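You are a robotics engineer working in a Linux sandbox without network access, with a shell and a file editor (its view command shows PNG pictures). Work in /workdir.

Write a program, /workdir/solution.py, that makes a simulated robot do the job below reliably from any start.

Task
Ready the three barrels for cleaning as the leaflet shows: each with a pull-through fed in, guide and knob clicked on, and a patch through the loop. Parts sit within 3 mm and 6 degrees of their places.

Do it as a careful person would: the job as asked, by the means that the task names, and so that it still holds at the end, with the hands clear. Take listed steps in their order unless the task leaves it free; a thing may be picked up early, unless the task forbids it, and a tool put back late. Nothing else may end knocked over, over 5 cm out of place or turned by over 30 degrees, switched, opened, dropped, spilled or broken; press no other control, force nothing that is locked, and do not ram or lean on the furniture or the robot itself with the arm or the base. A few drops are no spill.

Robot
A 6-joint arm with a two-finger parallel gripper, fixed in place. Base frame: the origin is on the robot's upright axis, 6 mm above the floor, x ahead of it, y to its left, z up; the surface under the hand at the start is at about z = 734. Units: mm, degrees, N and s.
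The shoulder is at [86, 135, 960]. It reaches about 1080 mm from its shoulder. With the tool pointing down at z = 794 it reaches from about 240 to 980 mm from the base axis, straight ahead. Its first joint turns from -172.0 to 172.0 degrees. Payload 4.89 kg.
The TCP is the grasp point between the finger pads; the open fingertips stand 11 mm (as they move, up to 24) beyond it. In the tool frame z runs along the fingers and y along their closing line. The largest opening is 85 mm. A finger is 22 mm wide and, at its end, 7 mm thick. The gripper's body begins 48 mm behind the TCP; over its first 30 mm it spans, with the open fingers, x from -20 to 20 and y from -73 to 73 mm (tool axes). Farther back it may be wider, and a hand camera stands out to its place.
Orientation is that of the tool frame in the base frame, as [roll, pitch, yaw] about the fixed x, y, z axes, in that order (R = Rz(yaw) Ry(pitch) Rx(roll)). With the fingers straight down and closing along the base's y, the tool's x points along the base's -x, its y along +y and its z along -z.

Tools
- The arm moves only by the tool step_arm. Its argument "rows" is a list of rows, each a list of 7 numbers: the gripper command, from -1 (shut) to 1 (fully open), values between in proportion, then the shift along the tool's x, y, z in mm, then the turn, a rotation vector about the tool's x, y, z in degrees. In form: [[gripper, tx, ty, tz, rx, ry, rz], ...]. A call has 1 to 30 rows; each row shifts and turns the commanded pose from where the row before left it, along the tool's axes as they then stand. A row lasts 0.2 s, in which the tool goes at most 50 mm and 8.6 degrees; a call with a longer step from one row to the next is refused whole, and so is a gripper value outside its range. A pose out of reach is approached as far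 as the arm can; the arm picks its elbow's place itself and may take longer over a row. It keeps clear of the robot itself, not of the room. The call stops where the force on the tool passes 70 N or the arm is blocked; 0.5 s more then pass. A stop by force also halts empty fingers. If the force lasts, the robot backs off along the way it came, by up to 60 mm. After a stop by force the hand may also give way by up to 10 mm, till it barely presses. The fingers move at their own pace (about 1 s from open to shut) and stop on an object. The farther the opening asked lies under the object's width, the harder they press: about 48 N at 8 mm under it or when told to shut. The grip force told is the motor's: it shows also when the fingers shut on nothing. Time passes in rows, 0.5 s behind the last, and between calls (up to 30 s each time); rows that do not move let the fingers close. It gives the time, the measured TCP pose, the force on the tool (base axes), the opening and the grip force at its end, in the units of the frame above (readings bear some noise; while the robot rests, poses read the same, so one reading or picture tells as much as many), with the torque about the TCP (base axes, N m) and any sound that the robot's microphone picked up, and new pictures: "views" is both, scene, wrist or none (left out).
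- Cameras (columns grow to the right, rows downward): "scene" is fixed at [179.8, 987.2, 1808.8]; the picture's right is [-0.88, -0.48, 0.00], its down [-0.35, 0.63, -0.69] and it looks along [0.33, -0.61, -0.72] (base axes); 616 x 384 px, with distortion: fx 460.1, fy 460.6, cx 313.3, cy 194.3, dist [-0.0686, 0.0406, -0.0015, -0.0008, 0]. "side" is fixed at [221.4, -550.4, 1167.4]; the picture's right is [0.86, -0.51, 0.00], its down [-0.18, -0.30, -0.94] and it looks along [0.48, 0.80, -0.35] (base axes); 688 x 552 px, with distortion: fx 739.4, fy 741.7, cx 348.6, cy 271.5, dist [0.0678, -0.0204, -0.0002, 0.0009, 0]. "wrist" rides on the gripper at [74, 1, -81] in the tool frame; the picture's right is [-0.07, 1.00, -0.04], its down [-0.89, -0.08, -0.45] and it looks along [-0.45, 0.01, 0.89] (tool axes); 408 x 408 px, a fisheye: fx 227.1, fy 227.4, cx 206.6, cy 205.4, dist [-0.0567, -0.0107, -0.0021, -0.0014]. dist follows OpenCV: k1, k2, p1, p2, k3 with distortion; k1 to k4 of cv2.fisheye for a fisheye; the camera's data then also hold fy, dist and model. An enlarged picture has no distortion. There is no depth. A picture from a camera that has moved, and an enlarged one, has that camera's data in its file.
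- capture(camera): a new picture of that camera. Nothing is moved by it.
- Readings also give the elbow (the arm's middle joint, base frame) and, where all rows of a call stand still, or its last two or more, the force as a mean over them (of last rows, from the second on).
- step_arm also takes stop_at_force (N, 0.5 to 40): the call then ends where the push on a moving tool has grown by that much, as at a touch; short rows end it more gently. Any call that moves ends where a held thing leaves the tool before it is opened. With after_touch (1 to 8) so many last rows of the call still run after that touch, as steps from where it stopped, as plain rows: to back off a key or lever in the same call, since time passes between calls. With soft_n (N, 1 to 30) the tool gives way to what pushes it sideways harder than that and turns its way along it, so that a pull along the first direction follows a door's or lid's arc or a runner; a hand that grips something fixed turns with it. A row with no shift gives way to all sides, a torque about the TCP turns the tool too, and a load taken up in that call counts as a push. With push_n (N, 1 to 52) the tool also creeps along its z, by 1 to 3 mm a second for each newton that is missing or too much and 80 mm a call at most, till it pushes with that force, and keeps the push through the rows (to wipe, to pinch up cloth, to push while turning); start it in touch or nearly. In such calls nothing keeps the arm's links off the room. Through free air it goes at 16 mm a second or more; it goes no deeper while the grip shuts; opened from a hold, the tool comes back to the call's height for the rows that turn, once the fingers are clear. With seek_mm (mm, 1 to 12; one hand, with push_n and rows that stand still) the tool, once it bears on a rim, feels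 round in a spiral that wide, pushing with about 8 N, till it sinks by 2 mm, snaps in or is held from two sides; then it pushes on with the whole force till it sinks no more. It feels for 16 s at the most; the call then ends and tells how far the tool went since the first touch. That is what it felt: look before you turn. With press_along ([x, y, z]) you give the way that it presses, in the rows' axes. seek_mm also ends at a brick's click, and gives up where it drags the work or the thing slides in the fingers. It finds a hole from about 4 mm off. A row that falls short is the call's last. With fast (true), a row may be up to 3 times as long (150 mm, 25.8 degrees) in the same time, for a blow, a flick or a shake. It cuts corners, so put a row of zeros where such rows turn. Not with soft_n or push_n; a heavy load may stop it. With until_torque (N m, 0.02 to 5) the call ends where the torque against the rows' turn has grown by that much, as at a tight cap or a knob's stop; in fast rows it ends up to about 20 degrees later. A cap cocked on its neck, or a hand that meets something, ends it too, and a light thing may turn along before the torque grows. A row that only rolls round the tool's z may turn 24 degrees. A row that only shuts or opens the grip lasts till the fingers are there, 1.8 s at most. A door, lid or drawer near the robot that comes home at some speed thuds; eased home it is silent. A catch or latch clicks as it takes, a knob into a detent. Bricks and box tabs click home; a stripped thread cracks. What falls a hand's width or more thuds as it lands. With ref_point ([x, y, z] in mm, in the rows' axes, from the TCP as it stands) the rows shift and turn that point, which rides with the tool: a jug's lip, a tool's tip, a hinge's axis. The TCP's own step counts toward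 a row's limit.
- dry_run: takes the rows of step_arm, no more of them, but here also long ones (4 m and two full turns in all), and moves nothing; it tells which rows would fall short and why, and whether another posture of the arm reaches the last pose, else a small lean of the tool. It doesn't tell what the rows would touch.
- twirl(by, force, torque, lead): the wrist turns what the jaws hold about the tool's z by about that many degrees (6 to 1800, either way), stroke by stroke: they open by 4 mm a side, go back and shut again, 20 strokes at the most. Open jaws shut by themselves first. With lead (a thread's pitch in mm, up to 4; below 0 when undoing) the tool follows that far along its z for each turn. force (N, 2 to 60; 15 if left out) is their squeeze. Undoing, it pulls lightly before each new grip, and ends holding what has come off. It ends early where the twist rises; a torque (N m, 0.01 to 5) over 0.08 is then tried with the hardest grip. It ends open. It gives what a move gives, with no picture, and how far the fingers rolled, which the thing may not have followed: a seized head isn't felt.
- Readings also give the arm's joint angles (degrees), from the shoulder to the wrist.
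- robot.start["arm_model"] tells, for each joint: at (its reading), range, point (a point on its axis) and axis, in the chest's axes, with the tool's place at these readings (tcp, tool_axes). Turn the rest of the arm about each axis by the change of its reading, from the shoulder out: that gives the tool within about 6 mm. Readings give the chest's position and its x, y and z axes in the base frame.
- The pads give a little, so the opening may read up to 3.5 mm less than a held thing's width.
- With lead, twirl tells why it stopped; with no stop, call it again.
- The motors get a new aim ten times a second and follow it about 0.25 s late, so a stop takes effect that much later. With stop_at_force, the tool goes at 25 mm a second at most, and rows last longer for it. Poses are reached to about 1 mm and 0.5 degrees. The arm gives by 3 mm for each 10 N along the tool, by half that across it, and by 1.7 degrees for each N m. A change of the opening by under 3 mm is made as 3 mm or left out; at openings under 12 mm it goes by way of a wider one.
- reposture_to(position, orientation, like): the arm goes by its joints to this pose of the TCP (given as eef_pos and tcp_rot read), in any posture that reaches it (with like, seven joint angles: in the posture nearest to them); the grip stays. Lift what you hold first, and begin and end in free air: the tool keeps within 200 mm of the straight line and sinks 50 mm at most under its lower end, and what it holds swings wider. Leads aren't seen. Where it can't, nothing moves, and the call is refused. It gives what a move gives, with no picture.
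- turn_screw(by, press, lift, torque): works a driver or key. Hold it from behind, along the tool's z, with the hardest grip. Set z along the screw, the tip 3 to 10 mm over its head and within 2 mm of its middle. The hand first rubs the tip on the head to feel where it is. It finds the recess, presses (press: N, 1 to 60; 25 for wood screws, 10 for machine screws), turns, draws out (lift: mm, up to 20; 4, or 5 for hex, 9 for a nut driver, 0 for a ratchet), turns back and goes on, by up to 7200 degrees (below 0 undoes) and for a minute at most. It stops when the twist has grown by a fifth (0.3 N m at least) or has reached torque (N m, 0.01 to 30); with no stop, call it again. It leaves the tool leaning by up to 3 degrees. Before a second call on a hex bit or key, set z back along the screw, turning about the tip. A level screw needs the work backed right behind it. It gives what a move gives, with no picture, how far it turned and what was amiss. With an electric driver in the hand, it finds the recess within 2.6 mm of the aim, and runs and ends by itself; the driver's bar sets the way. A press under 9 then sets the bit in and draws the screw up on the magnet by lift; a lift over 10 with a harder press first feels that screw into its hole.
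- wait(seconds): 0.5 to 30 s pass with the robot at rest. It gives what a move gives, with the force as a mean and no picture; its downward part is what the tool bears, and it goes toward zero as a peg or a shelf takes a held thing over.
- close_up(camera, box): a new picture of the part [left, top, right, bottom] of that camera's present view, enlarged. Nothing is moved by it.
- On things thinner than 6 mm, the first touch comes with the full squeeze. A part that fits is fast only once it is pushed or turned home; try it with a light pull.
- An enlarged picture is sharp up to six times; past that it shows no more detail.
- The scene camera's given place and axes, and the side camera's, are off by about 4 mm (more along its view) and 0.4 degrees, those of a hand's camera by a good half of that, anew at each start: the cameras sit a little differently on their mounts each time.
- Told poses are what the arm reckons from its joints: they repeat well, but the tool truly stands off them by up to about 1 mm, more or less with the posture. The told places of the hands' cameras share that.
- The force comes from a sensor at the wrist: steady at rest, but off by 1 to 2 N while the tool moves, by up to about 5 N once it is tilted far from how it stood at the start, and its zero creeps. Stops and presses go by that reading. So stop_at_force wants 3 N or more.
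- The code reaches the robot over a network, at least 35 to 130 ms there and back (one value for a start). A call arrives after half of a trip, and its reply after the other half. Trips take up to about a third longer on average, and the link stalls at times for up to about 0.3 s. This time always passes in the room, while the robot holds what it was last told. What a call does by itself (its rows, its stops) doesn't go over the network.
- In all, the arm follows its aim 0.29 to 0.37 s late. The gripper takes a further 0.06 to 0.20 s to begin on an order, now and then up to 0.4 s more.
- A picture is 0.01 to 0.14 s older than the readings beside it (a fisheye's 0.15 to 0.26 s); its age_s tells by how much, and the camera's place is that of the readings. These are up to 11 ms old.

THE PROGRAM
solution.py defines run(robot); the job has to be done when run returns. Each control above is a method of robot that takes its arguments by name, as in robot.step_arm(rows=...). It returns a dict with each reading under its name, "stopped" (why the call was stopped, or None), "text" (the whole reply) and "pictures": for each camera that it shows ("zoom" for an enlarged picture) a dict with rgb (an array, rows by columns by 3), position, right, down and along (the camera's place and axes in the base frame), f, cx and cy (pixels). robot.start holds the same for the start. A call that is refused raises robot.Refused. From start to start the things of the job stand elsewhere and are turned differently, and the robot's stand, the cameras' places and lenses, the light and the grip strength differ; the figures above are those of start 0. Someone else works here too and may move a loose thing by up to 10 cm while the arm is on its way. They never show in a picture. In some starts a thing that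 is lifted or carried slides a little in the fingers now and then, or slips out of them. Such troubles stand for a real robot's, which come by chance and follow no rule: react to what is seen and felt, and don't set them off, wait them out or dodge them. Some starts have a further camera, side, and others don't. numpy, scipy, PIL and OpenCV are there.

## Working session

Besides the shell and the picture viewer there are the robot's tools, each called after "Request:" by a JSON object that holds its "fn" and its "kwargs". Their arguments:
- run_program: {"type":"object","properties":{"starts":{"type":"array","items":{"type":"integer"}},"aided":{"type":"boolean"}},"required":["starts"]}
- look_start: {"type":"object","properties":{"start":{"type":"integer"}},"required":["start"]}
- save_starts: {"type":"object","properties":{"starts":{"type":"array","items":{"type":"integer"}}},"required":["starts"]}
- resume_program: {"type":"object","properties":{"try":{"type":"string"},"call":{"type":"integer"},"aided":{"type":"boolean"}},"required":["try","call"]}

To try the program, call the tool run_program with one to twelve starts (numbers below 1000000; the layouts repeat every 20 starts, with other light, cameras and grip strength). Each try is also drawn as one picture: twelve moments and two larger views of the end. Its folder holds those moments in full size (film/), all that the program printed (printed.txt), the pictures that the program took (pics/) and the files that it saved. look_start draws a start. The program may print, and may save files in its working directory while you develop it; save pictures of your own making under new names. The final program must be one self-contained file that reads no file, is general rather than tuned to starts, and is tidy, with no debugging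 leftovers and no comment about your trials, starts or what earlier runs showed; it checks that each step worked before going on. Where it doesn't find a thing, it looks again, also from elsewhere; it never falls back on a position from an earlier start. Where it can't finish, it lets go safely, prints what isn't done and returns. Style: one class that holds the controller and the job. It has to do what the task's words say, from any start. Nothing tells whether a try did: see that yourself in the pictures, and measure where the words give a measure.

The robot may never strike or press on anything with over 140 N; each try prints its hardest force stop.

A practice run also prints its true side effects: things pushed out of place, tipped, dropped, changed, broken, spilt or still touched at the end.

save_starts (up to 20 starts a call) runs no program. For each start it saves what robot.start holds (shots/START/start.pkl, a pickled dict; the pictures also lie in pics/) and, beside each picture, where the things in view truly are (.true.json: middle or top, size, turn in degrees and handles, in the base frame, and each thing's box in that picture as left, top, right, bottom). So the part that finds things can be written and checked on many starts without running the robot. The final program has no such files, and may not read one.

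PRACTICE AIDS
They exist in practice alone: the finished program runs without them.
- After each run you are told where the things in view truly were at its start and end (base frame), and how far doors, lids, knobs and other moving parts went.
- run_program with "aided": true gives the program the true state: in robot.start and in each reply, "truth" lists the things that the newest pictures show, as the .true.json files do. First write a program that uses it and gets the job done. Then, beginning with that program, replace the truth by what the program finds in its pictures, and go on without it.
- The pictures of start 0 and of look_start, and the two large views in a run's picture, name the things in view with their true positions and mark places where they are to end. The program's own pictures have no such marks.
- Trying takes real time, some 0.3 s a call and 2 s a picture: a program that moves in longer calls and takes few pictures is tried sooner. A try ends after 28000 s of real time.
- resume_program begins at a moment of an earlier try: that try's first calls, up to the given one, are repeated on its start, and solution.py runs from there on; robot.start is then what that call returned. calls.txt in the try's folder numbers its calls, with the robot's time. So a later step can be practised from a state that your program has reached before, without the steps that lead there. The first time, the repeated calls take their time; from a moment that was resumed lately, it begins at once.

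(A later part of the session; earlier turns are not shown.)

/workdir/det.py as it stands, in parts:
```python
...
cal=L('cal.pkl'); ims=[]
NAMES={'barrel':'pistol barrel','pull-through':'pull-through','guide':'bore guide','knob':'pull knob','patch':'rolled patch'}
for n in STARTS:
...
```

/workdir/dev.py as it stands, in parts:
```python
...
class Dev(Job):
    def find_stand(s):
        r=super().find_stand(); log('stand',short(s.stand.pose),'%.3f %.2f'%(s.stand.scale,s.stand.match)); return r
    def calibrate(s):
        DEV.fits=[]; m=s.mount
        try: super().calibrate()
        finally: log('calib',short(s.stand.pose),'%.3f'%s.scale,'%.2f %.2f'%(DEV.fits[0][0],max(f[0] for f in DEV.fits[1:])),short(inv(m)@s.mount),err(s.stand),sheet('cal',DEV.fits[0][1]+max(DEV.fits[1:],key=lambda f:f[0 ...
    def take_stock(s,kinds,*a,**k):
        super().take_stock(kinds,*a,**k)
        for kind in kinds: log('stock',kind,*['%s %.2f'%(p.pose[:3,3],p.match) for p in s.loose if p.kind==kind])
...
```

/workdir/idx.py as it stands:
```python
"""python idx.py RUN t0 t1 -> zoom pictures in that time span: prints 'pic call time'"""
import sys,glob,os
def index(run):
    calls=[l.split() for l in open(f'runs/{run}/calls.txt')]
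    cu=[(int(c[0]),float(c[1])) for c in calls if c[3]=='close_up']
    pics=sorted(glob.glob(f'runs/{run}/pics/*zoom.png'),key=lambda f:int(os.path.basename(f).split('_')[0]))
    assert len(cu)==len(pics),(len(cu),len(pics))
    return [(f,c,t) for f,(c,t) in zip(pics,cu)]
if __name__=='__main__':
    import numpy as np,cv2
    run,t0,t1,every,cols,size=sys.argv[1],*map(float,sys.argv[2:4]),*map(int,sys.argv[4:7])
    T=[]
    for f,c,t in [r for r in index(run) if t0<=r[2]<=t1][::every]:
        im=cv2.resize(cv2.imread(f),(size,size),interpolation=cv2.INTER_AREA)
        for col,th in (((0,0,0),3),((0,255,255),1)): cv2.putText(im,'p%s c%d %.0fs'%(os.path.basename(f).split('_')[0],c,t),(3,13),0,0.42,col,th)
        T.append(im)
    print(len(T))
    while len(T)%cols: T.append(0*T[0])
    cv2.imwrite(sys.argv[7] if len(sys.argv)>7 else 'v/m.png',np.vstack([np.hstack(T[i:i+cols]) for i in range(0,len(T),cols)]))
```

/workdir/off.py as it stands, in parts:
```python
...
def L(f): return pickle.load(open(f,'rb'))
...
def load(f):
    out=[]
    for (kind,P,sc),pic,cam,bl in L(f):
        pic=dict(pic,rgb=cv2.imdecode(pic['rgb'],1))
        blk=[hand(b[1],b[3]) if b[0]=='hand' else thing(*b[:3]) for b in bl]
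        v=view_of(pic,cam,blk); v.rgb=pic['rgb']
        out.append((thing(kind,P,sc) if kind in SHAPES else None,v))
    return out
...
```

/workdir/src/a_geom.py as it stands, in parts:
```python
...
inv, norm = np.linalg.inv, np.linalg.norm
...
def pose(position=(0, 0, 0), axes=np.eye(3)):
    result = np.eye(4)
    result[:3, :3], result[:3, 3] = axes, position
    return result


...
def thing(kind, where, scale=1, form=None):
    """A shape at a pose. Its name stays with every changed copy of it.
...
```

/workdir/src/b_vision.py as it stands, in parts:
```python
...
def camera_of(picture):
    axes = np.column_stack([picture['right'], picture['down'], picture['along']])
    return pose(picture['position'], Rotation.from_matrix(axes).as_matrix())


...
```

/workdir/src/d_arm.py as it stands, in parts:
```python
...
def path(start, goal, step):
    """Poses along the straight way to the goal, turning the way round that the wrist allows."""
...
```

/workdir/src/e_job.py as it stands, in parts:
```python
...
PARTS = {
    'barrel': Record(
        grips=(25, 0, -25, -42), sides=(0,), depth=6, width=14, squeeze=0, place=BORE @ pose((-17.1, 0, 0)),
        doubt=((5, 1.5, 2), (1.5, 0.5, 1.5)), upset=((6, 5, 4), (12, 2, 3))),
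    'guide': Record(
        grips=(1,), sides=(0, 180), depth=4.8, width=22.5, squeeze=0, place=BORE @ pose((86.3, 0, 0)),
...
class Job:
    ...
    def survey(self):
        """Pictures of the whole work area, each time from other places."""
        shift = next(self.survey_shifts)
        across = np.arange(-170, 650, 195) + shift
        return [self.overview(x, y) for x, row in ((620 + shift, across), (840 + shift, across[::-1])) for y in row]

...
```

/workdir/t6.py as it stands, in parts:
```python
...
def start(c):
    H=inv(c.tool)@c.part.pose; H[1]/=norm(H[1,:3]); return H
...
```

View /workdir/v/m.png

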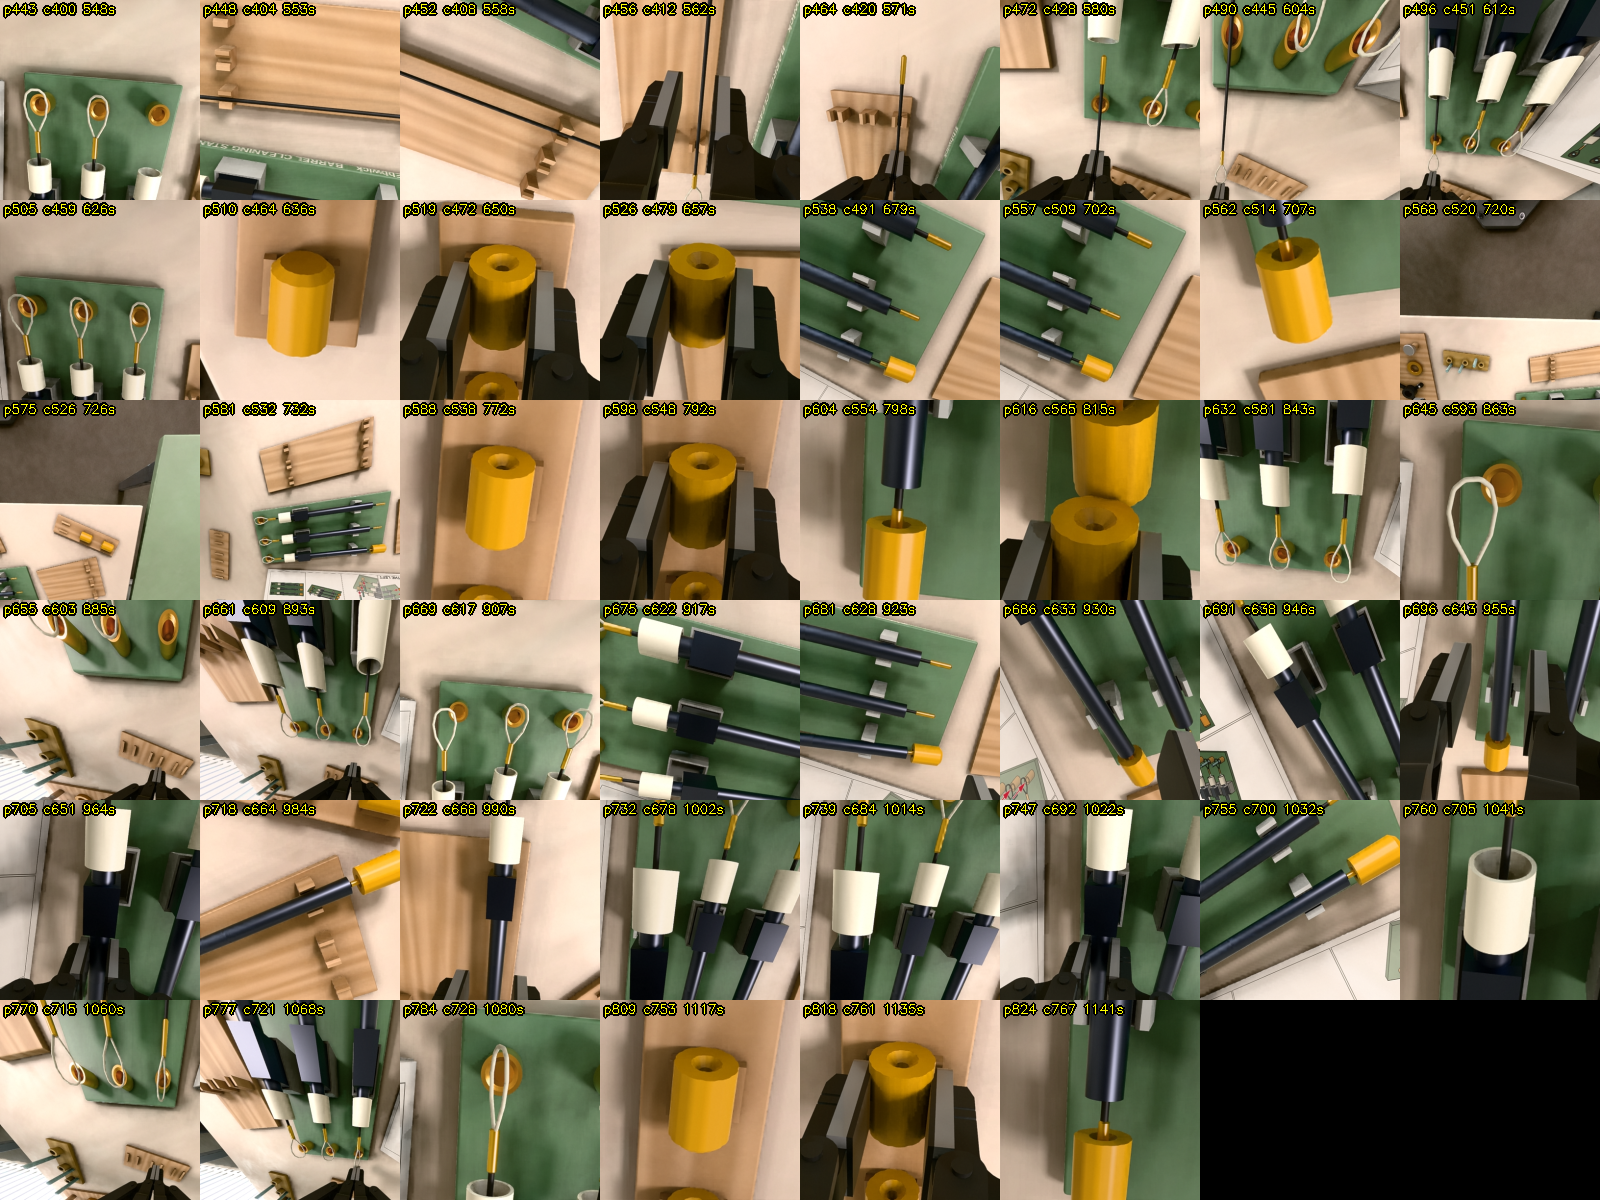

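View /workdir/v/m2.png

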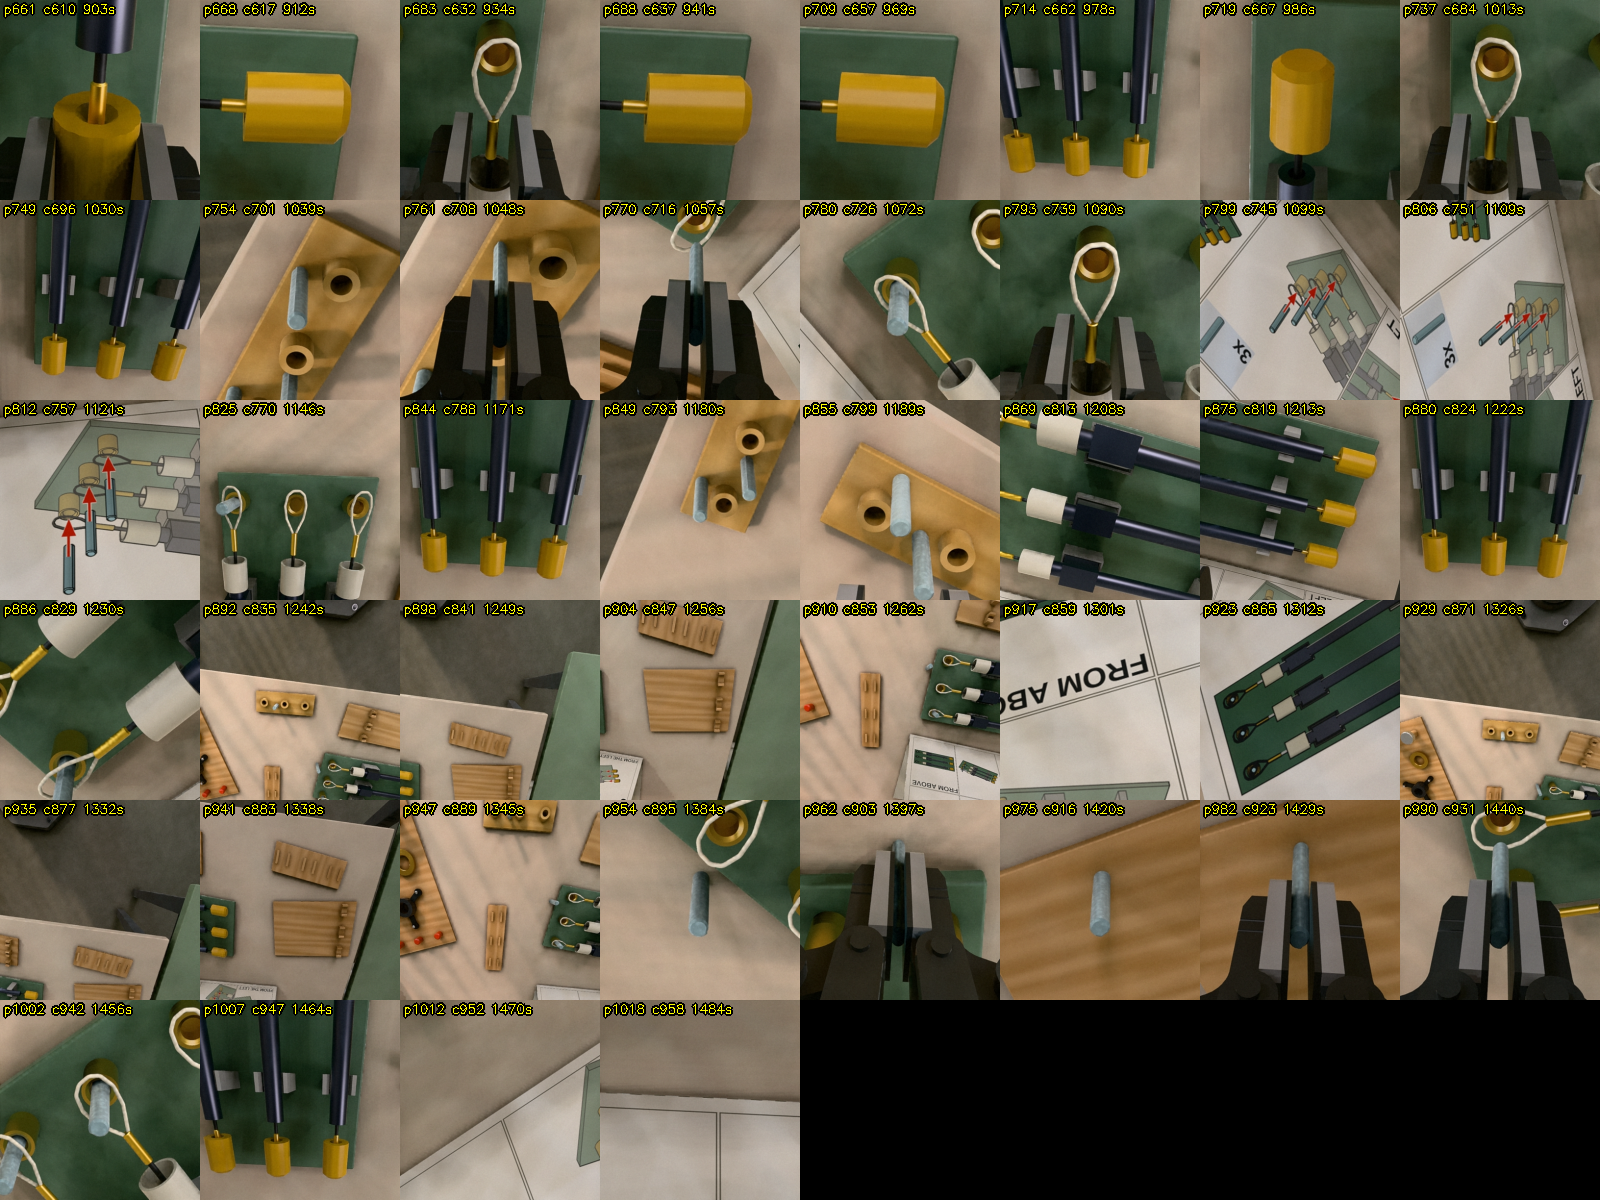

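```bash
cd /workdir && python idx.py 063_start170 655 716 1 5 320 v/m.png; python idx.py 063_start158 1090 1190 1 6 260 v/m2.png; cat src/c_search.py; cat off.py; cat runs/063_start170/pics/562_zoom.json
```

```text
13
22


# ---------------------------------------------------------------- searching

def filled(image, size):
    """The image with dips of less than that size filled in. What was not seen stays so."""
    return cv2.morphologyEx(np.nan_to_num(image), cv2.MORPH_CLOSE, np.ones((size, size))) + 0 * image


def greenness(r, g, b):
    return np.clip(np.log(g / r), 0, 0.5)


def darkness(r, g, b):
    return -np.log(np.maximum(r, g))


def steeliness(r, g, b):
    """Darkness that is neither brown nor green, with narrow highlights filled in."""
    return filled(darkness(r, g, b) + 1.5 * np.minimum(np.log(b / np.maximum(r, g)), 0.05), 5)


def whiteness(r, g, b):
    return np.log(np.minimum(r, b))


def yellowness(r, g, b):
    """How much more yellow a colour is than the wooden racks, which make up most of what is yellowish."""
    yellow = 0.4 * (np.minimum(r, 1.4 * g) + g) - b
    wood = np.percentile(yellow[yellow > 5], 60) if (yellow > 5).any() else 0
    return np.log(np.maximum(yellow - min(wood, 45), 0) + 30)


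def blueness(r, g, b):
    return np.clip(np.log(b / np.maximum(r, 0.9 * g)) - 0.03, 0, 0.1) * (g > 0.8 * np.nanmedian(g))


def novelty(change):
    """How large a change of tone is, leaving out what spreads as wide as a change of exposure or a large shadow."""
    wide = cv2.medianBlur(np.clip(np.nan_to_num(change) * 200 + 128, 0, 255).astype(np.uint8), 51)
    return filled(np.minimum(norm(change - (wide.astype(np.float32) - 128) / 200, axis=2), 0.3), 9)


# For each kind: what makes it stand out, then each length and width that it may have from above, with its height.
LOOKS = {
    'stand': (greenness, (346, 146, 12)),
    'barrel': (steeliness, (200, 14, 29)),
    'pull-through': (darkness, (236, 4, 23)),
    'guide': (whiteness, (31, 22, 20)),
    'knob': (yellowness, (33, 22, 20)),
    'patch': (blueness, (14, 14, 36), (52, 9, 8)),
}
# How a part may come to lie: the height of its middle over the table, and its pitch and yaw.
POSTURES = {
    'barrel': [(11, 0, 0), *product(range(20, 60, 9), (0, 9, -9), [0])],
    'pull-through': [(3, 0, 0), *product(range(12, 60, 10), (0, 5, -5), [0])],
    'guide': [(15, 90, 0), (25, 90, 0), (32, 0, 0), *product((11, 21), [0], range(0, 180, 45))],
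    'knob': [(16, 90, 0), (26, 90, 0), (32, 0, 0), *product((11, 21), [0], range(0, 180, 45))],
    'patch': [(26, 90, 0), (35, 90, 0)] + [(height, pitch, yaw) for yaw in range(0, 360, 45)
                                           for height, pitch in ((8, 0), (18, 25), (30, 65))],
}
CELL = 1.5


def plan_view(views, points):
    """The tone at each of a grid of points, from the nearest view that shows it, and where that was taken from."""
    tone, eyes = np.full(points.shape, np.nan, np.float32), np.full(points.shape, 1e6)
    for view in views:
        pixels, eye = project(view, points), view.camera[:3, 3]
        better = within(view, pixels, 1) & (norm(points - eye, axis=2) < norm(points - eyes, axis=2))
        tone[better], eyes[better] = sample(view.tone, pixels)[better], eye
    return tone, eyes


def bars(image, length, width):
    """For each cell: how well a bar of that size (in cells) stands out there from all its sides, and its heading."""
    rows, columns = image.shape
    length, width, rim = int(length) | 1, int(width) | 1, int(np.clip(width / 4, 3, 7)) | 1
    best, headings = np.zeros_like(image), np.zeros_like(image)
    for degrees in np.arange(0, 180, min(30 * np.clip(width, 7, 35) / length, 10)):
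        rotation = turn(Z * -degrees)[:2, :2]
        size = np.abs(rotation) @ (columns, rows)
        warp = np.column_stack([rotation, (size - rotation @ (columns, rows)) / 2])
        level = cv2.warpAffine(image, warp, size.astype(int), borderValue=np.nan)
        unseen = np.isnan(level)
        inside = cv2.blur(np.where(unseen, np.float32(-50), level), (length, width))
        level[unseen] = 50
        side, end = cv2.blur(level, (length, rim)), cv2.blur(level, (max(rim, length // 12) | 1, width))
        beside, beyond = (width + rim) // 2, (length + max(rim, length // 12)) // 2 + 1
        sides = inside - np.maximum(np.roll(side, beside, 0), np.roll(side, -beside, 0))
        ends = inside - np.maximum(np.roll(end, beyond, 1), np.roll(end, -beyond, 1))
        score = np.cbrt(np.maximum(sides, 0) ** 2 * np.maximum(ends, 0))
        score = cv2.warpAffine(score, warp, (columns, rows), flags=cv2.WARP_INVERSE_MAP | cv2.INTER_LINEAR)
        headings[score > best] = degrees
        best = np.maximum(best, score)
    return best, headings


def search(kind, views, white, low, high, table, scale, count, taken=None, earlier=None):
    """Rough poses of what looks like that kind between the corners low and high, the likeliest first.

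    taken(rough) tells whether what shows there is accounted for already. Given earlier views, a thing stands out by
    being new at its place, whatever its colour.
    """
    feature, *sizes = LOOKS[kind]
    x, y = np.meshgrid(np.arange(low[0], high[0], CELL), np.arange(low[1], high[1], CELL))
    found = []
    for length, width, height in sizes:
        points = np.dstack([x, y, np.full(x.shape, table + height)])
        tone, eyes = plan_view(views, points)
        if earlier:
            image, shadow = novelty(tone - plan_view(earlier, points)[0]), 13
        else:
            image, shadow = feature(*np.moveaxis(np.exp(tone - white).astype(np.float32), 2, 0)), 0
        score, headings = bars(image, (length * scale + shadow) / CELL, (width * scale + shadow) / CELL)
        scores = []
        while len(scores) < count and score.max() > 0.3 * max(scores, default=0):
            cell = np.unravel_index(score.argmax(), score.shape)
            sight = (eyes[cell] - points[cell]) / (eyes[cell] - points[cell])[2]
            axes = UPRIGHT if length == width else turn(Z * headings[cell])
            rough = changed(thing(kind, pose(points[cell], axes), scale), score=score.max(), sight=sight)
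            if not (taken and taken(rough)):
                scores.append(rough.score)
                found.append(rough)
            spent = (np.array(cell[::-1], float), (1.7 * length / CELL, (width + 12) / CELL), float(headings[cell]))
            cv2.fillConvexPoly(score, cv2.boxPoints(spent).astype(np.int32), 0)
    found.sort(key=lambda rough: -rough.score)
    return [changed(rough, score=rough.score / found[0].score) for rough in found[:count]]


def either_way(part):
    """The part as it is, and end for end if that looks other."""
    return [part] + [changed(part, pose=part.pose @ pose(axes=turn(Z * 180)))] * (part.kind != 'patch')


def postures(part, table):
    """The ways in which a fallen part's axis may lie on the line of sight along which it shows."""
    middle, ways = part.pose[:3, 3], []
    for height, pitch, yaw in POSTURES[part.kind]:
        axes = turn(Z * (heading_of(part.pose[:3, 0]) + yaw)) @ turn(Y * -pitch)
        ways.append(changed(part, pose=pose(middle + part.sight * (table + height - middle[2]), axes)))
    return ways


def lookalikes(part):
    """The poses that share the part's axis: rolled about it, shifted along it, and end for end."""
    rolls = {'barrel': range(45, 360, 45), 'pull-through': (22, -22, 45, -45)}.get(part.kind, ())
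    changes = [pose(axes=turn(X * roll)) for roll in rolls]
    changes += [pose(X * x) for x in range(-40, 41, 10) if abs(x) < part.shape.high[0]]
    return [way for change in changes for way in either_way(changed(part, pose=part.pose @ change))]


def axis_of(part):
    return apply(frame_of(part), np.linspace(part.shape.low * X, part.shape.high * X, 5))


def showing(views, part):
    return [view for view in views if within(view, project(view, axis_of(part)), 10).sum() >= 2]


def best_whole_fit(guesses, views, *doubt):
    """The best fit, where edges that lie outside all the views count as not matched."""
    parts = [fitted(guess, views, *doubt) for guess in guesses]
    for part in parts:
        part.match *= np.any([within(view, project(view, points_of(part))) for view in views], axis=0).mean()
    return max(parts, key=lambda part: part.match)
import pickle, json, time, glob, sys, os
from PIL import Image
for f in sorted(glob.glob('/workdir/src/[a-e]_*.py')): exec(compile(open(f).read(),f,'exec'))
np.set_printoptions(precision=2, suppress=True, linewidth=200)
def L(f): return pickle.load(open(f,'rb'))
def V(f,corr=np.eye(4),w=None):
    z=L(f); tool=pose(z['p'],z['R'])
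    v=view_of(z,camera_of(z)@corr,[] if w is None else [hand(tool,w)]); v.rgb=z['rgb']; v.tool=tool; return v
def draw(pairs,k=2,label=None):
    ims={}
    for part,v in pairs:
        key=id(v.tone)
        if key not in ims: ims[key]=cv2.resize(v.rgb if hasattr(v,'rgb') else np.clip(np.exp(v.tone)-50,0,255).astype(np.uint8),None,fx=k,fy=k,interpolation=cv2.INTER_CUBIC)
        if part is None: continue
        p,t=visible_edges(part,v)
        for u in project(v,apply(frame_of(part),p)): cv2.circle(ims[key],tuple(int(x) for x in np.rint(((u+.5)*k-.5)*16)),16,(255,0,255),-1,cv2.LINE_AA,4)
    out=list(ims.values())
    if label: cv2.putText(out[0],label,(3,16),0,0.55,(255,0,0),2)
    return out
def show(ims,cols=2,size=None):
    size=size or ims[0].shape[1]
    ims=[cv2.resize(i,(size,round(i.shape[0]*size/i.shape[1])),interpolation=cv2.INTER_AREA) for i in ims]
    h=max(i.shape[0] for i in ims); ims=[np.pad(i,((0,h-i.shape[0]),(0,0),(0,0))) for i in ims]
    while len(ims)%cols: ims.append(ims[0]*0)
    Image.fromarray(np.vstack([np.hstack(ims[i:i+cols]) for i in range(0,len(ims),cols)])).save('/workdir/v/m.png')
STARTS=[0,2,3,5,6,8,10,11,14,15,16,19]
def load(f):
    out=[]
    for (kind,P,sc),pic,cam,bl in L(f):
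        pic=dict(pic,rgb=cv2.imdecode(pic['rgb'],1))
        blk=[hand(b[1],b[3]) if b[0]=='hand' else thing(*b[:3]) for b in bl]
        v=view_of(pic,cam,blk); v.rgb=pic['rgb']
        out.append((thing(kind,P,sc) if kind in SHAPES else None,v))
    return out
def sequences(kind,pattern='runs/035*'):
    for d in sorted(glob.glob(pattern)):
        seq=[];k=None
        for l in open(d+'/log.txt'):
            if '=====' in l: k=l.split()[3]
            if ' grasp ' in l or '=====' in l:
                if seq: yield seq
                seq=[]
            if l.rstrip().endswith('_held') and k==kind: seq.append(d+'/'+l.split()[-1]+'.pkl')
        if seq: yield seq
{"position": [845.3, 303.7, 972.4], "right": [-0.9975, -0.0188, -0.0677], "down": [-0.0499, 0.8688, 0.4928], "along": [0.0495, 0.4948, -0.8676], "f": 1436.2, "cx": 186.6, "cy": 92.7, "age_s": 0.19}
```

View /workdir/v/m.png

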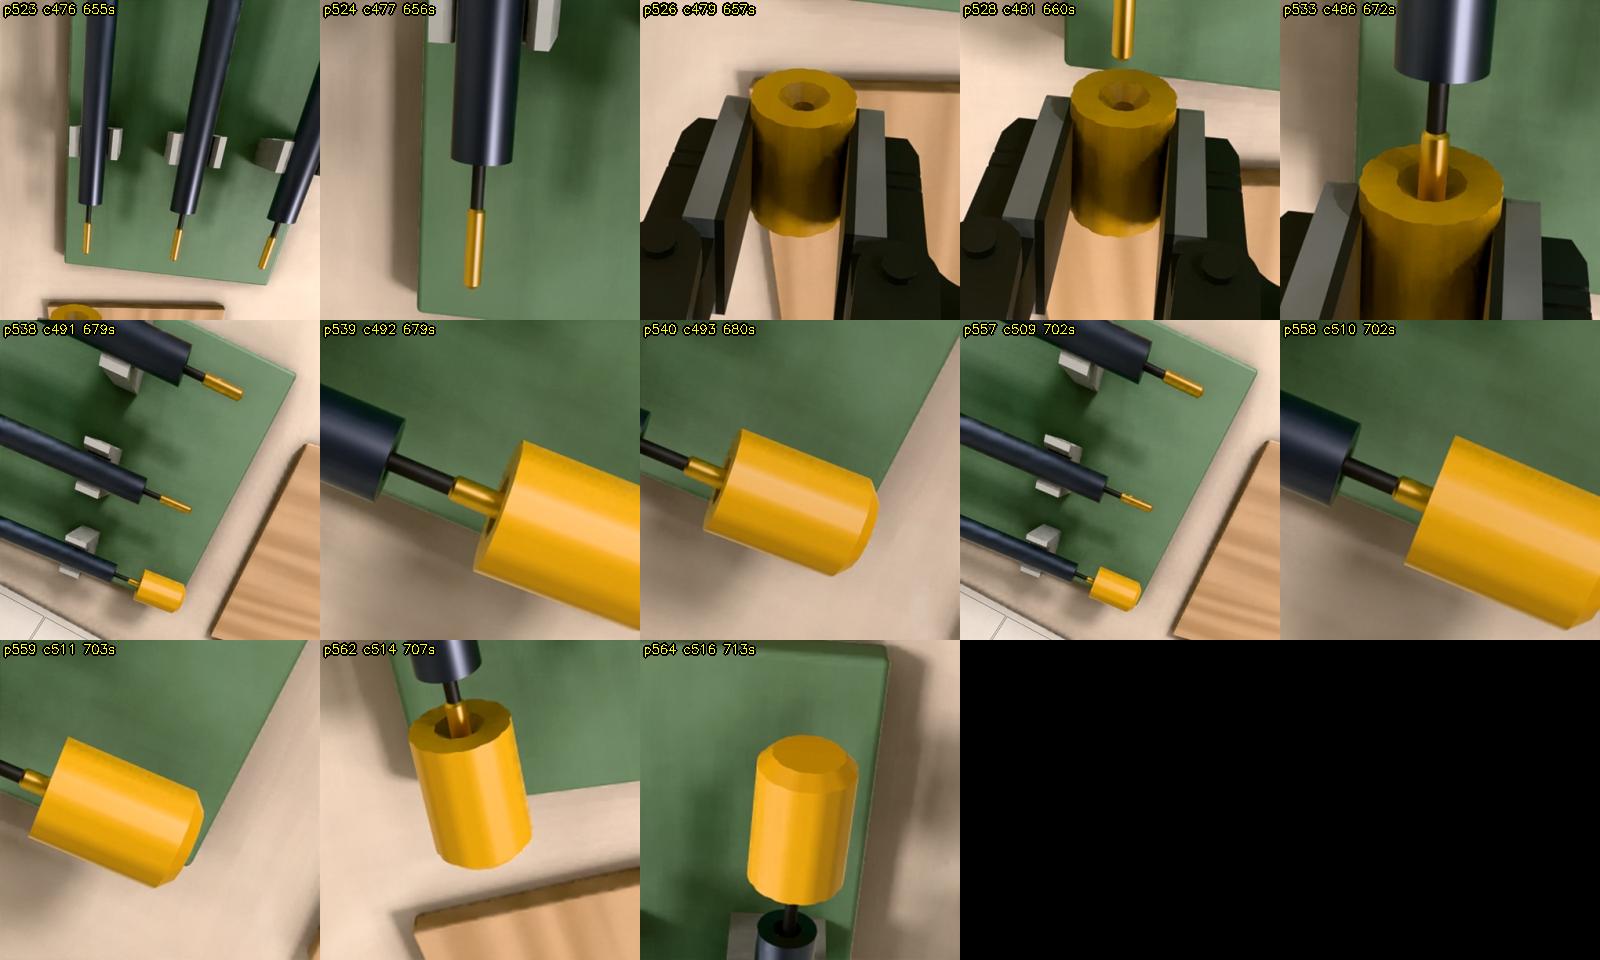

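View /workdir/v/m2.png

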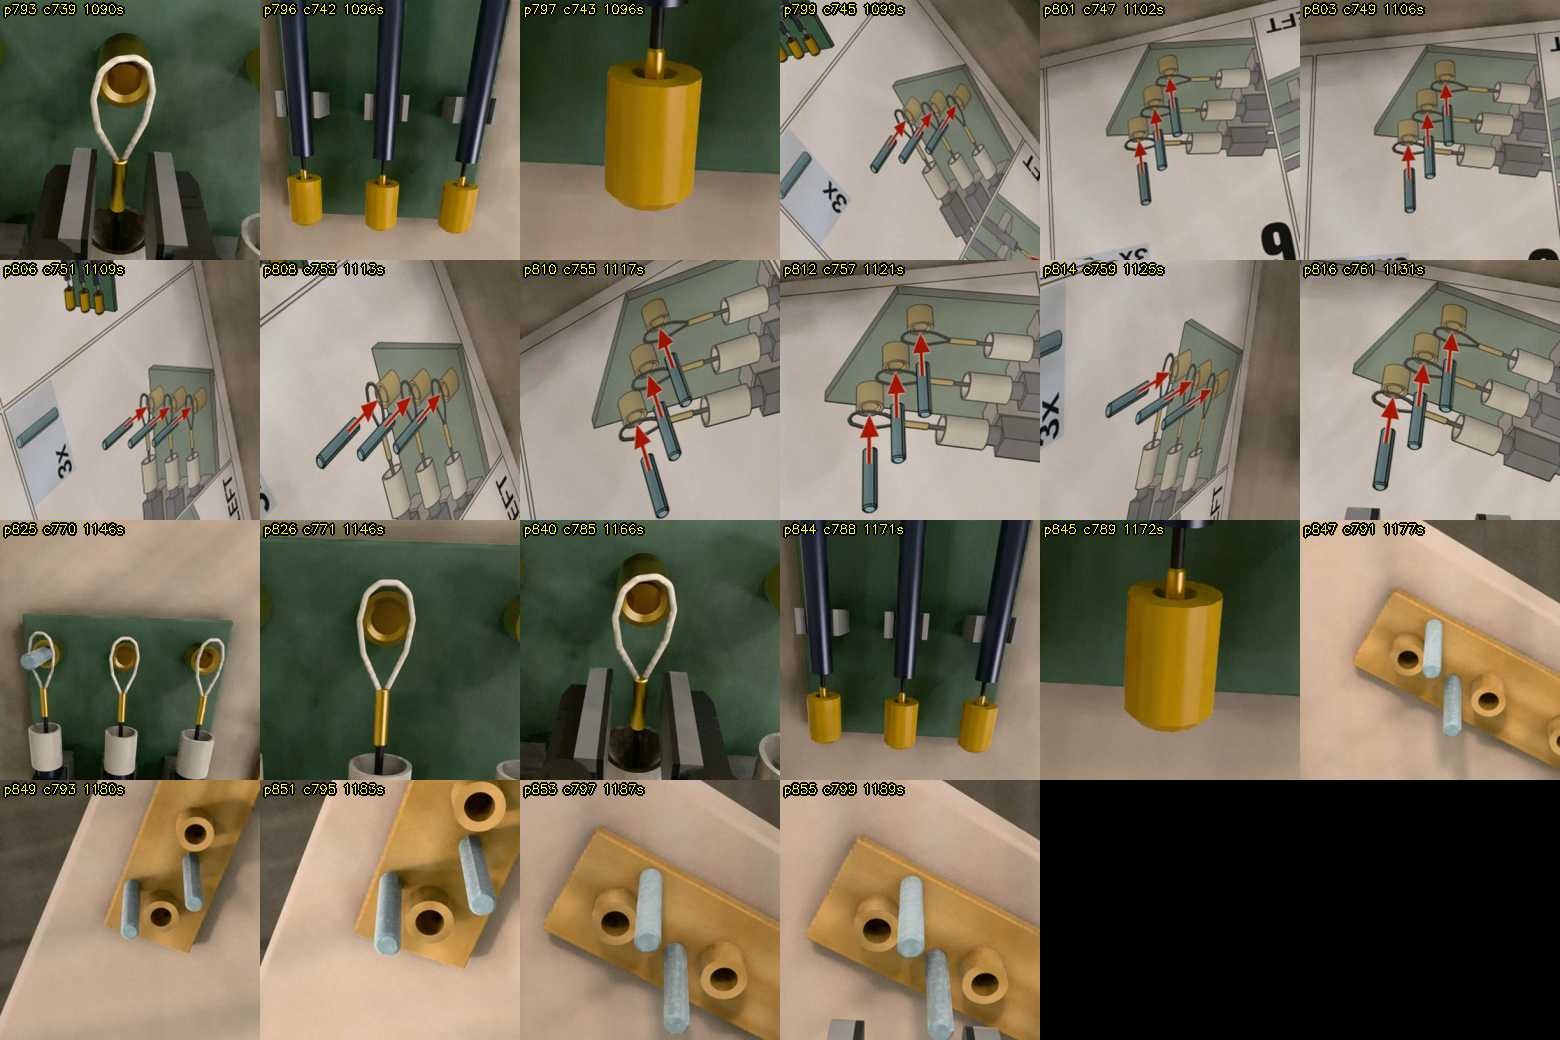

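```bash
cd /workdir && python idx.py 063_start165 930 1174 1 9 176 v/m.png; python idx.py 063_start167 980 1261 1 9 176 v/m2.png
```

```text
68
73
```

View /workdir/v/m.png

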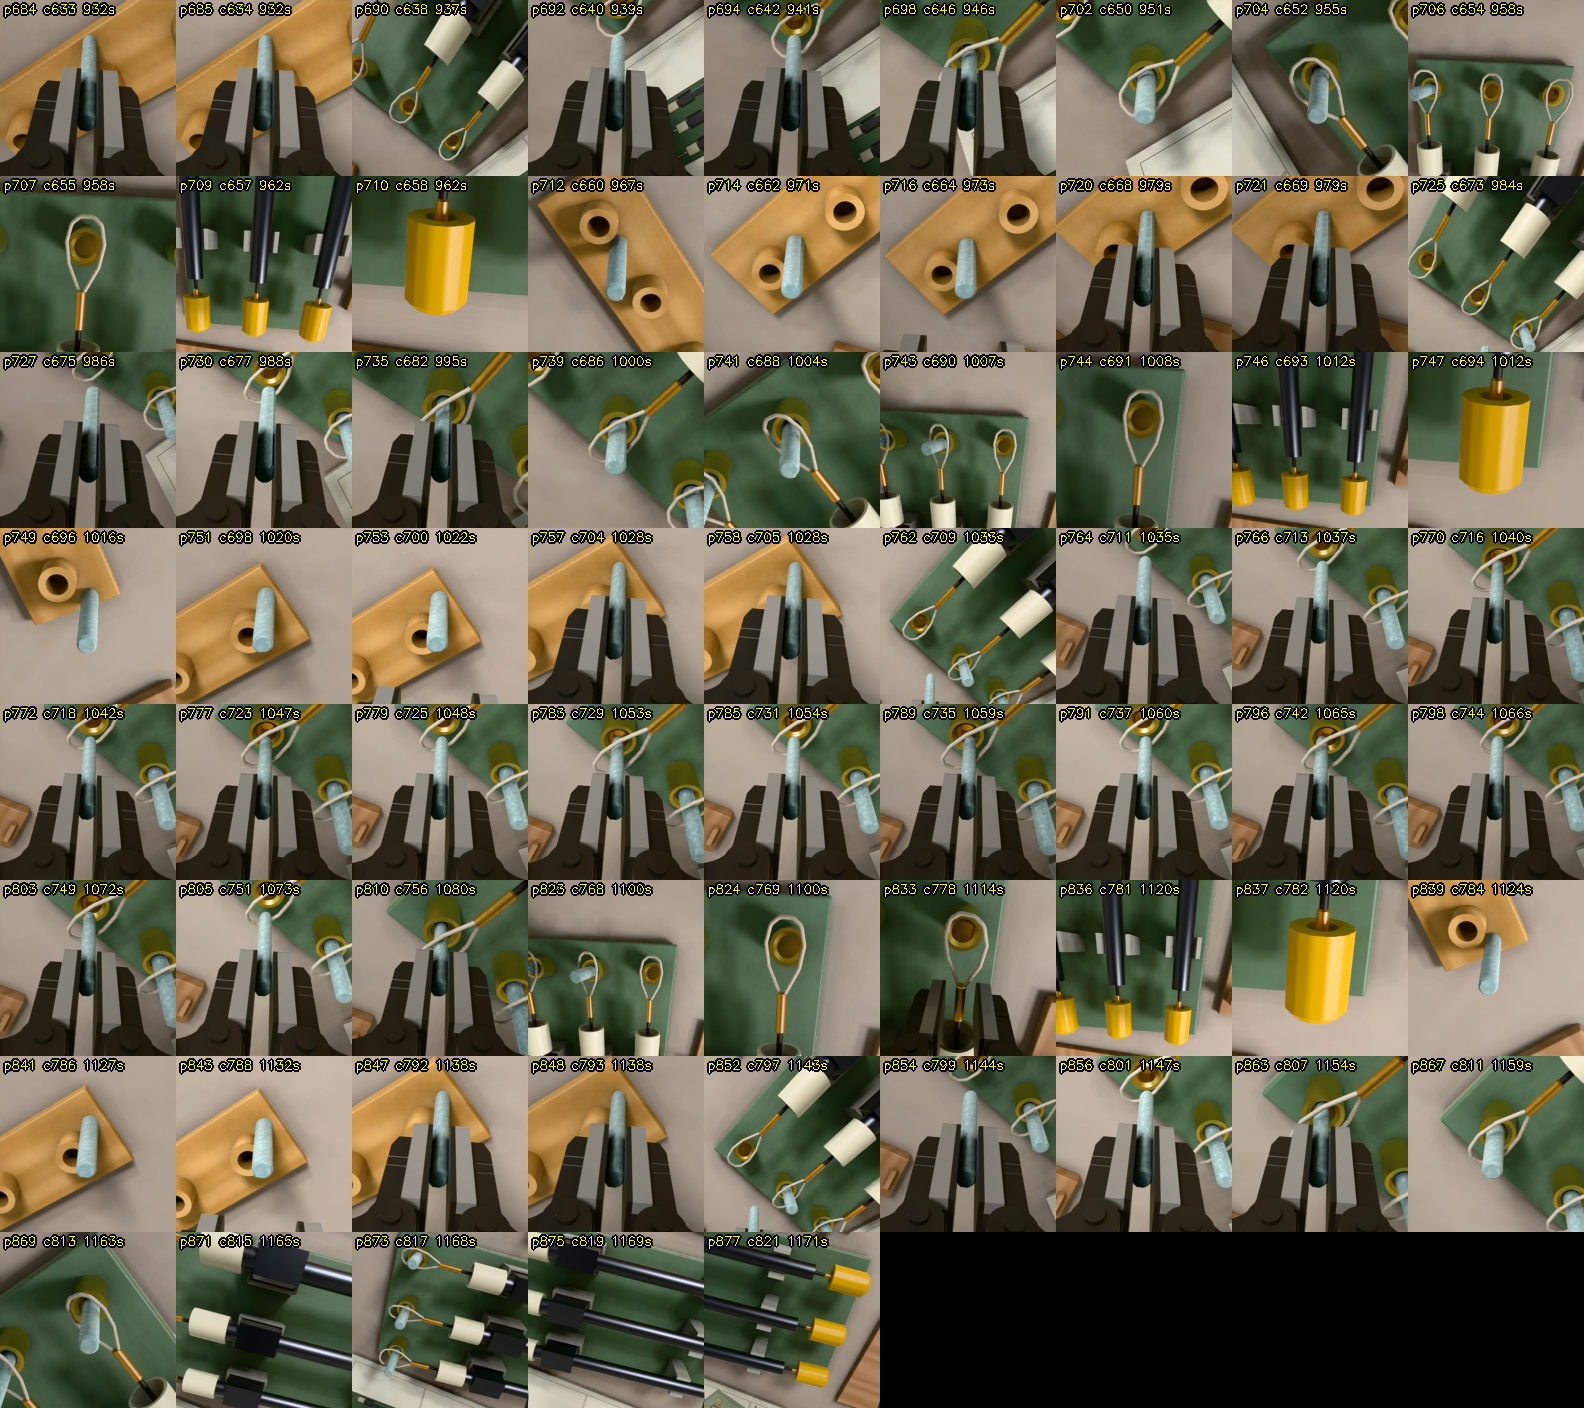

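View /workdir/v/m2.png

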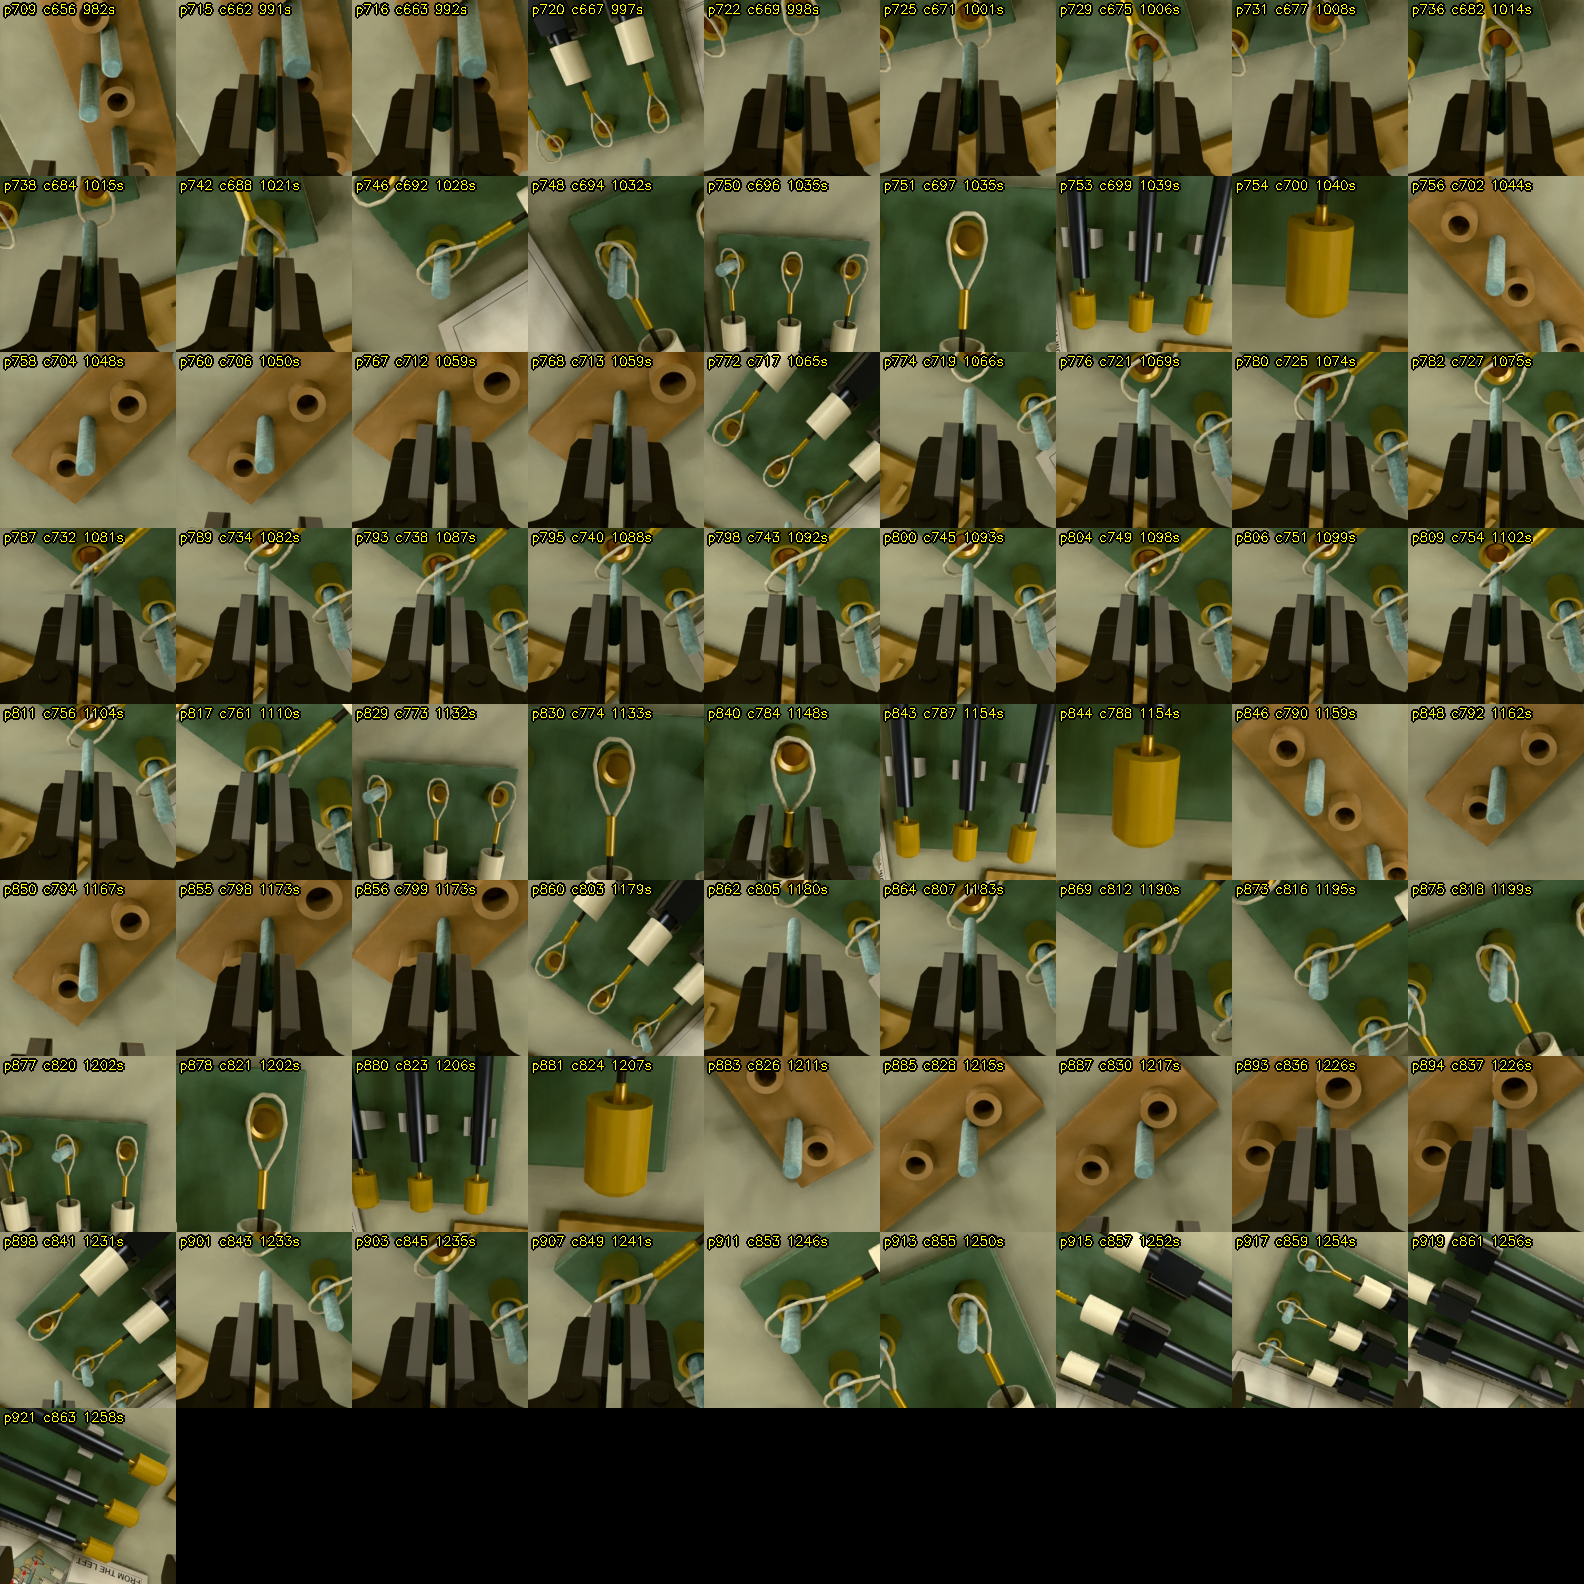

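```bash
cd /workdir && nproc && free -g | head -2 && cat > replay.py <<'E'
"""Replays get_bearings on a try's recorded pictures."""
from off import *
from idx import index
def pic(f):
    d=json.load(open(f[:-4]+'.json')); d['rgb']=np.array(Image.open(f).convert('RGB')); return d
_vo=view_of
def view_of2(p,c,b):
    v=_vo(p,c,b); v.rgb=p['rgb']; return v
import off; off.view_of=view_of2
class Replay(Job):
    def __init__(s,run):
        s.run_=run; s.I=index(run); s.k=0; w=pic(f'runs/{run}/pics/000_wrist.png')
        st=pickle.load(open('shots/%d/start.pkl'%int(run.split('start')[1]),'rb')); st=dict(st); st['pictures']={'wrist':w}
        super().__init__(Record(start=st,close_up=s.close_up,Refused=KeyError)); s.told=s.mount
    def goto(s,call): s.k=[c for f,c,t in s.I].index(call); s.move()
    def close_up(s,**k):
        p=pic(s.I[s.k][0]); s.k+=1; return {'pictures':{'zoom':p}}
    def move(s,*g,**k):
        if s.k<len(s.I): s.tool=camera_of(pic(s.I[s.k][0]))@inv(s.told)
        s.width=s.opening; return False
    def bearings(s):
        f=f'runs/{s.run_}/bear.pkl'
        if not os.path.exists(f):
            views=s.find_stand(); n=s.k; s.calibrate()
            pickle.dump((n,s.k,s.stand.pose,s.scale,s.mount,s.white),open(f,'wb'))
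        n,k,P,sc,s.mount,s.white=L(f); s.stand=None; s.k=n-10; views=s.survey(); s.k=k; s.stand=thing('stand',P,sc)
        return views
def true_things(n):
    T={}
    for f in glob.glob('shots/%d/pics/000_*.true.json'%n):
        for t in json.load(open(f))['things']:
            if 'centre' in t: T[t['name'],tuple(t['centre'])]=np.array(t['centre'])
    return [(k[0],v) for k,v in T.items()]
NAMES={'barrel':'pistol barrel','pull-through':'pull-through','guide':'bore guide','knob':'pull knob','patch':'rolled patch'}
if __name__=='__main__':
    run=sys.argv[1]; s=Replay(run); views=s.bearings(); s.take_stock(PARTS,views); T=true_things(int(run.split('start')[1]))
    out=[run+' stand %s %.3f'%(s.stand.pose[:3,3],s.scale)]
    for p in s.loose:
        e=min([norm(p.pose[:3,3]-c) for n,c in T if n==NAMES[p.kind]]+[999])
        if p.kind=='patch' or not p.sure or e>25: out.append('   %s %s h %.0f up %.2f m %.2f sc %.2f sure %d rank %d err %.0f'%(p.kind,p.pose[:3,3].round(),p.pose[2,3]-s.table,abs(p.pose[2,0]),p.match,p.score,p.sure,p.rank,e))
    lite=lambda t:(t.kind,t.pose,t.scale)
    pickle.dump([lite(p) for p in s.loose],open(f'runs/{run}/loose.pkl','wb'))
    print('\n'.join(out),len(s.loose))
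E
```

```text
2
               total        used        free      shared  buff/cache   available
Mem:               3           0           3           0           0           3
```

Request:
{"fn": "save_starts", "kwargs": {"starts": [157,158,159,160,165,167,170,171,181,182,184,203]}}

```text
shots/157: start.pkl, pics/000_scene.true.json, pics/000_wrist.true.json, pics/000_side.true.json
shots/158: start.pkl, pics/000_scene.true.json, pics/000_wrist.true.json, pics/000_side.true.json
shots/159: start.pkl, pics/000_scene.true.json, pics/000_wrist.true.json, pics/000_side.true.json
shots/160: start.pkl, pics/000_scene.true.json, pics/000_wrist.true.json, pics/000_side.true.json
shots/165: start.pkl, pics/000_scene.true.json, pics/000_wrist.true.json, pics/000_side.true.json
shots/167: start.pkl, pics/000_scene.true.json, pics/000_wrist.true.json, pics/000_side.true.json
shots/170: start.pkl, pics/000_scene.true.json, pics/000_wrist.true.json, pics/000_side.true.json
shots/171: start.pkl, pics/000_scene.true.json, pics/000_wrist.true.json, pics/000_side.true.json
shots/181: start.pkl, pics/000_scene.true.json, pics/000_wrist.true.json, pics/000_side.true.json
shots/182: start.pkl, pics/000_scene.true.json, pics/000_wrist.true.json, pics/000_side.true.json
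shots/184: start.pkl, pics/000_scene.true.json, pics/000_wrist.true.json, pics/000_side.true.json
shots/203: start.pkl, pics/000_scene.true.json, pics/000_wrist.true.json, pics/000_side.true.json
```

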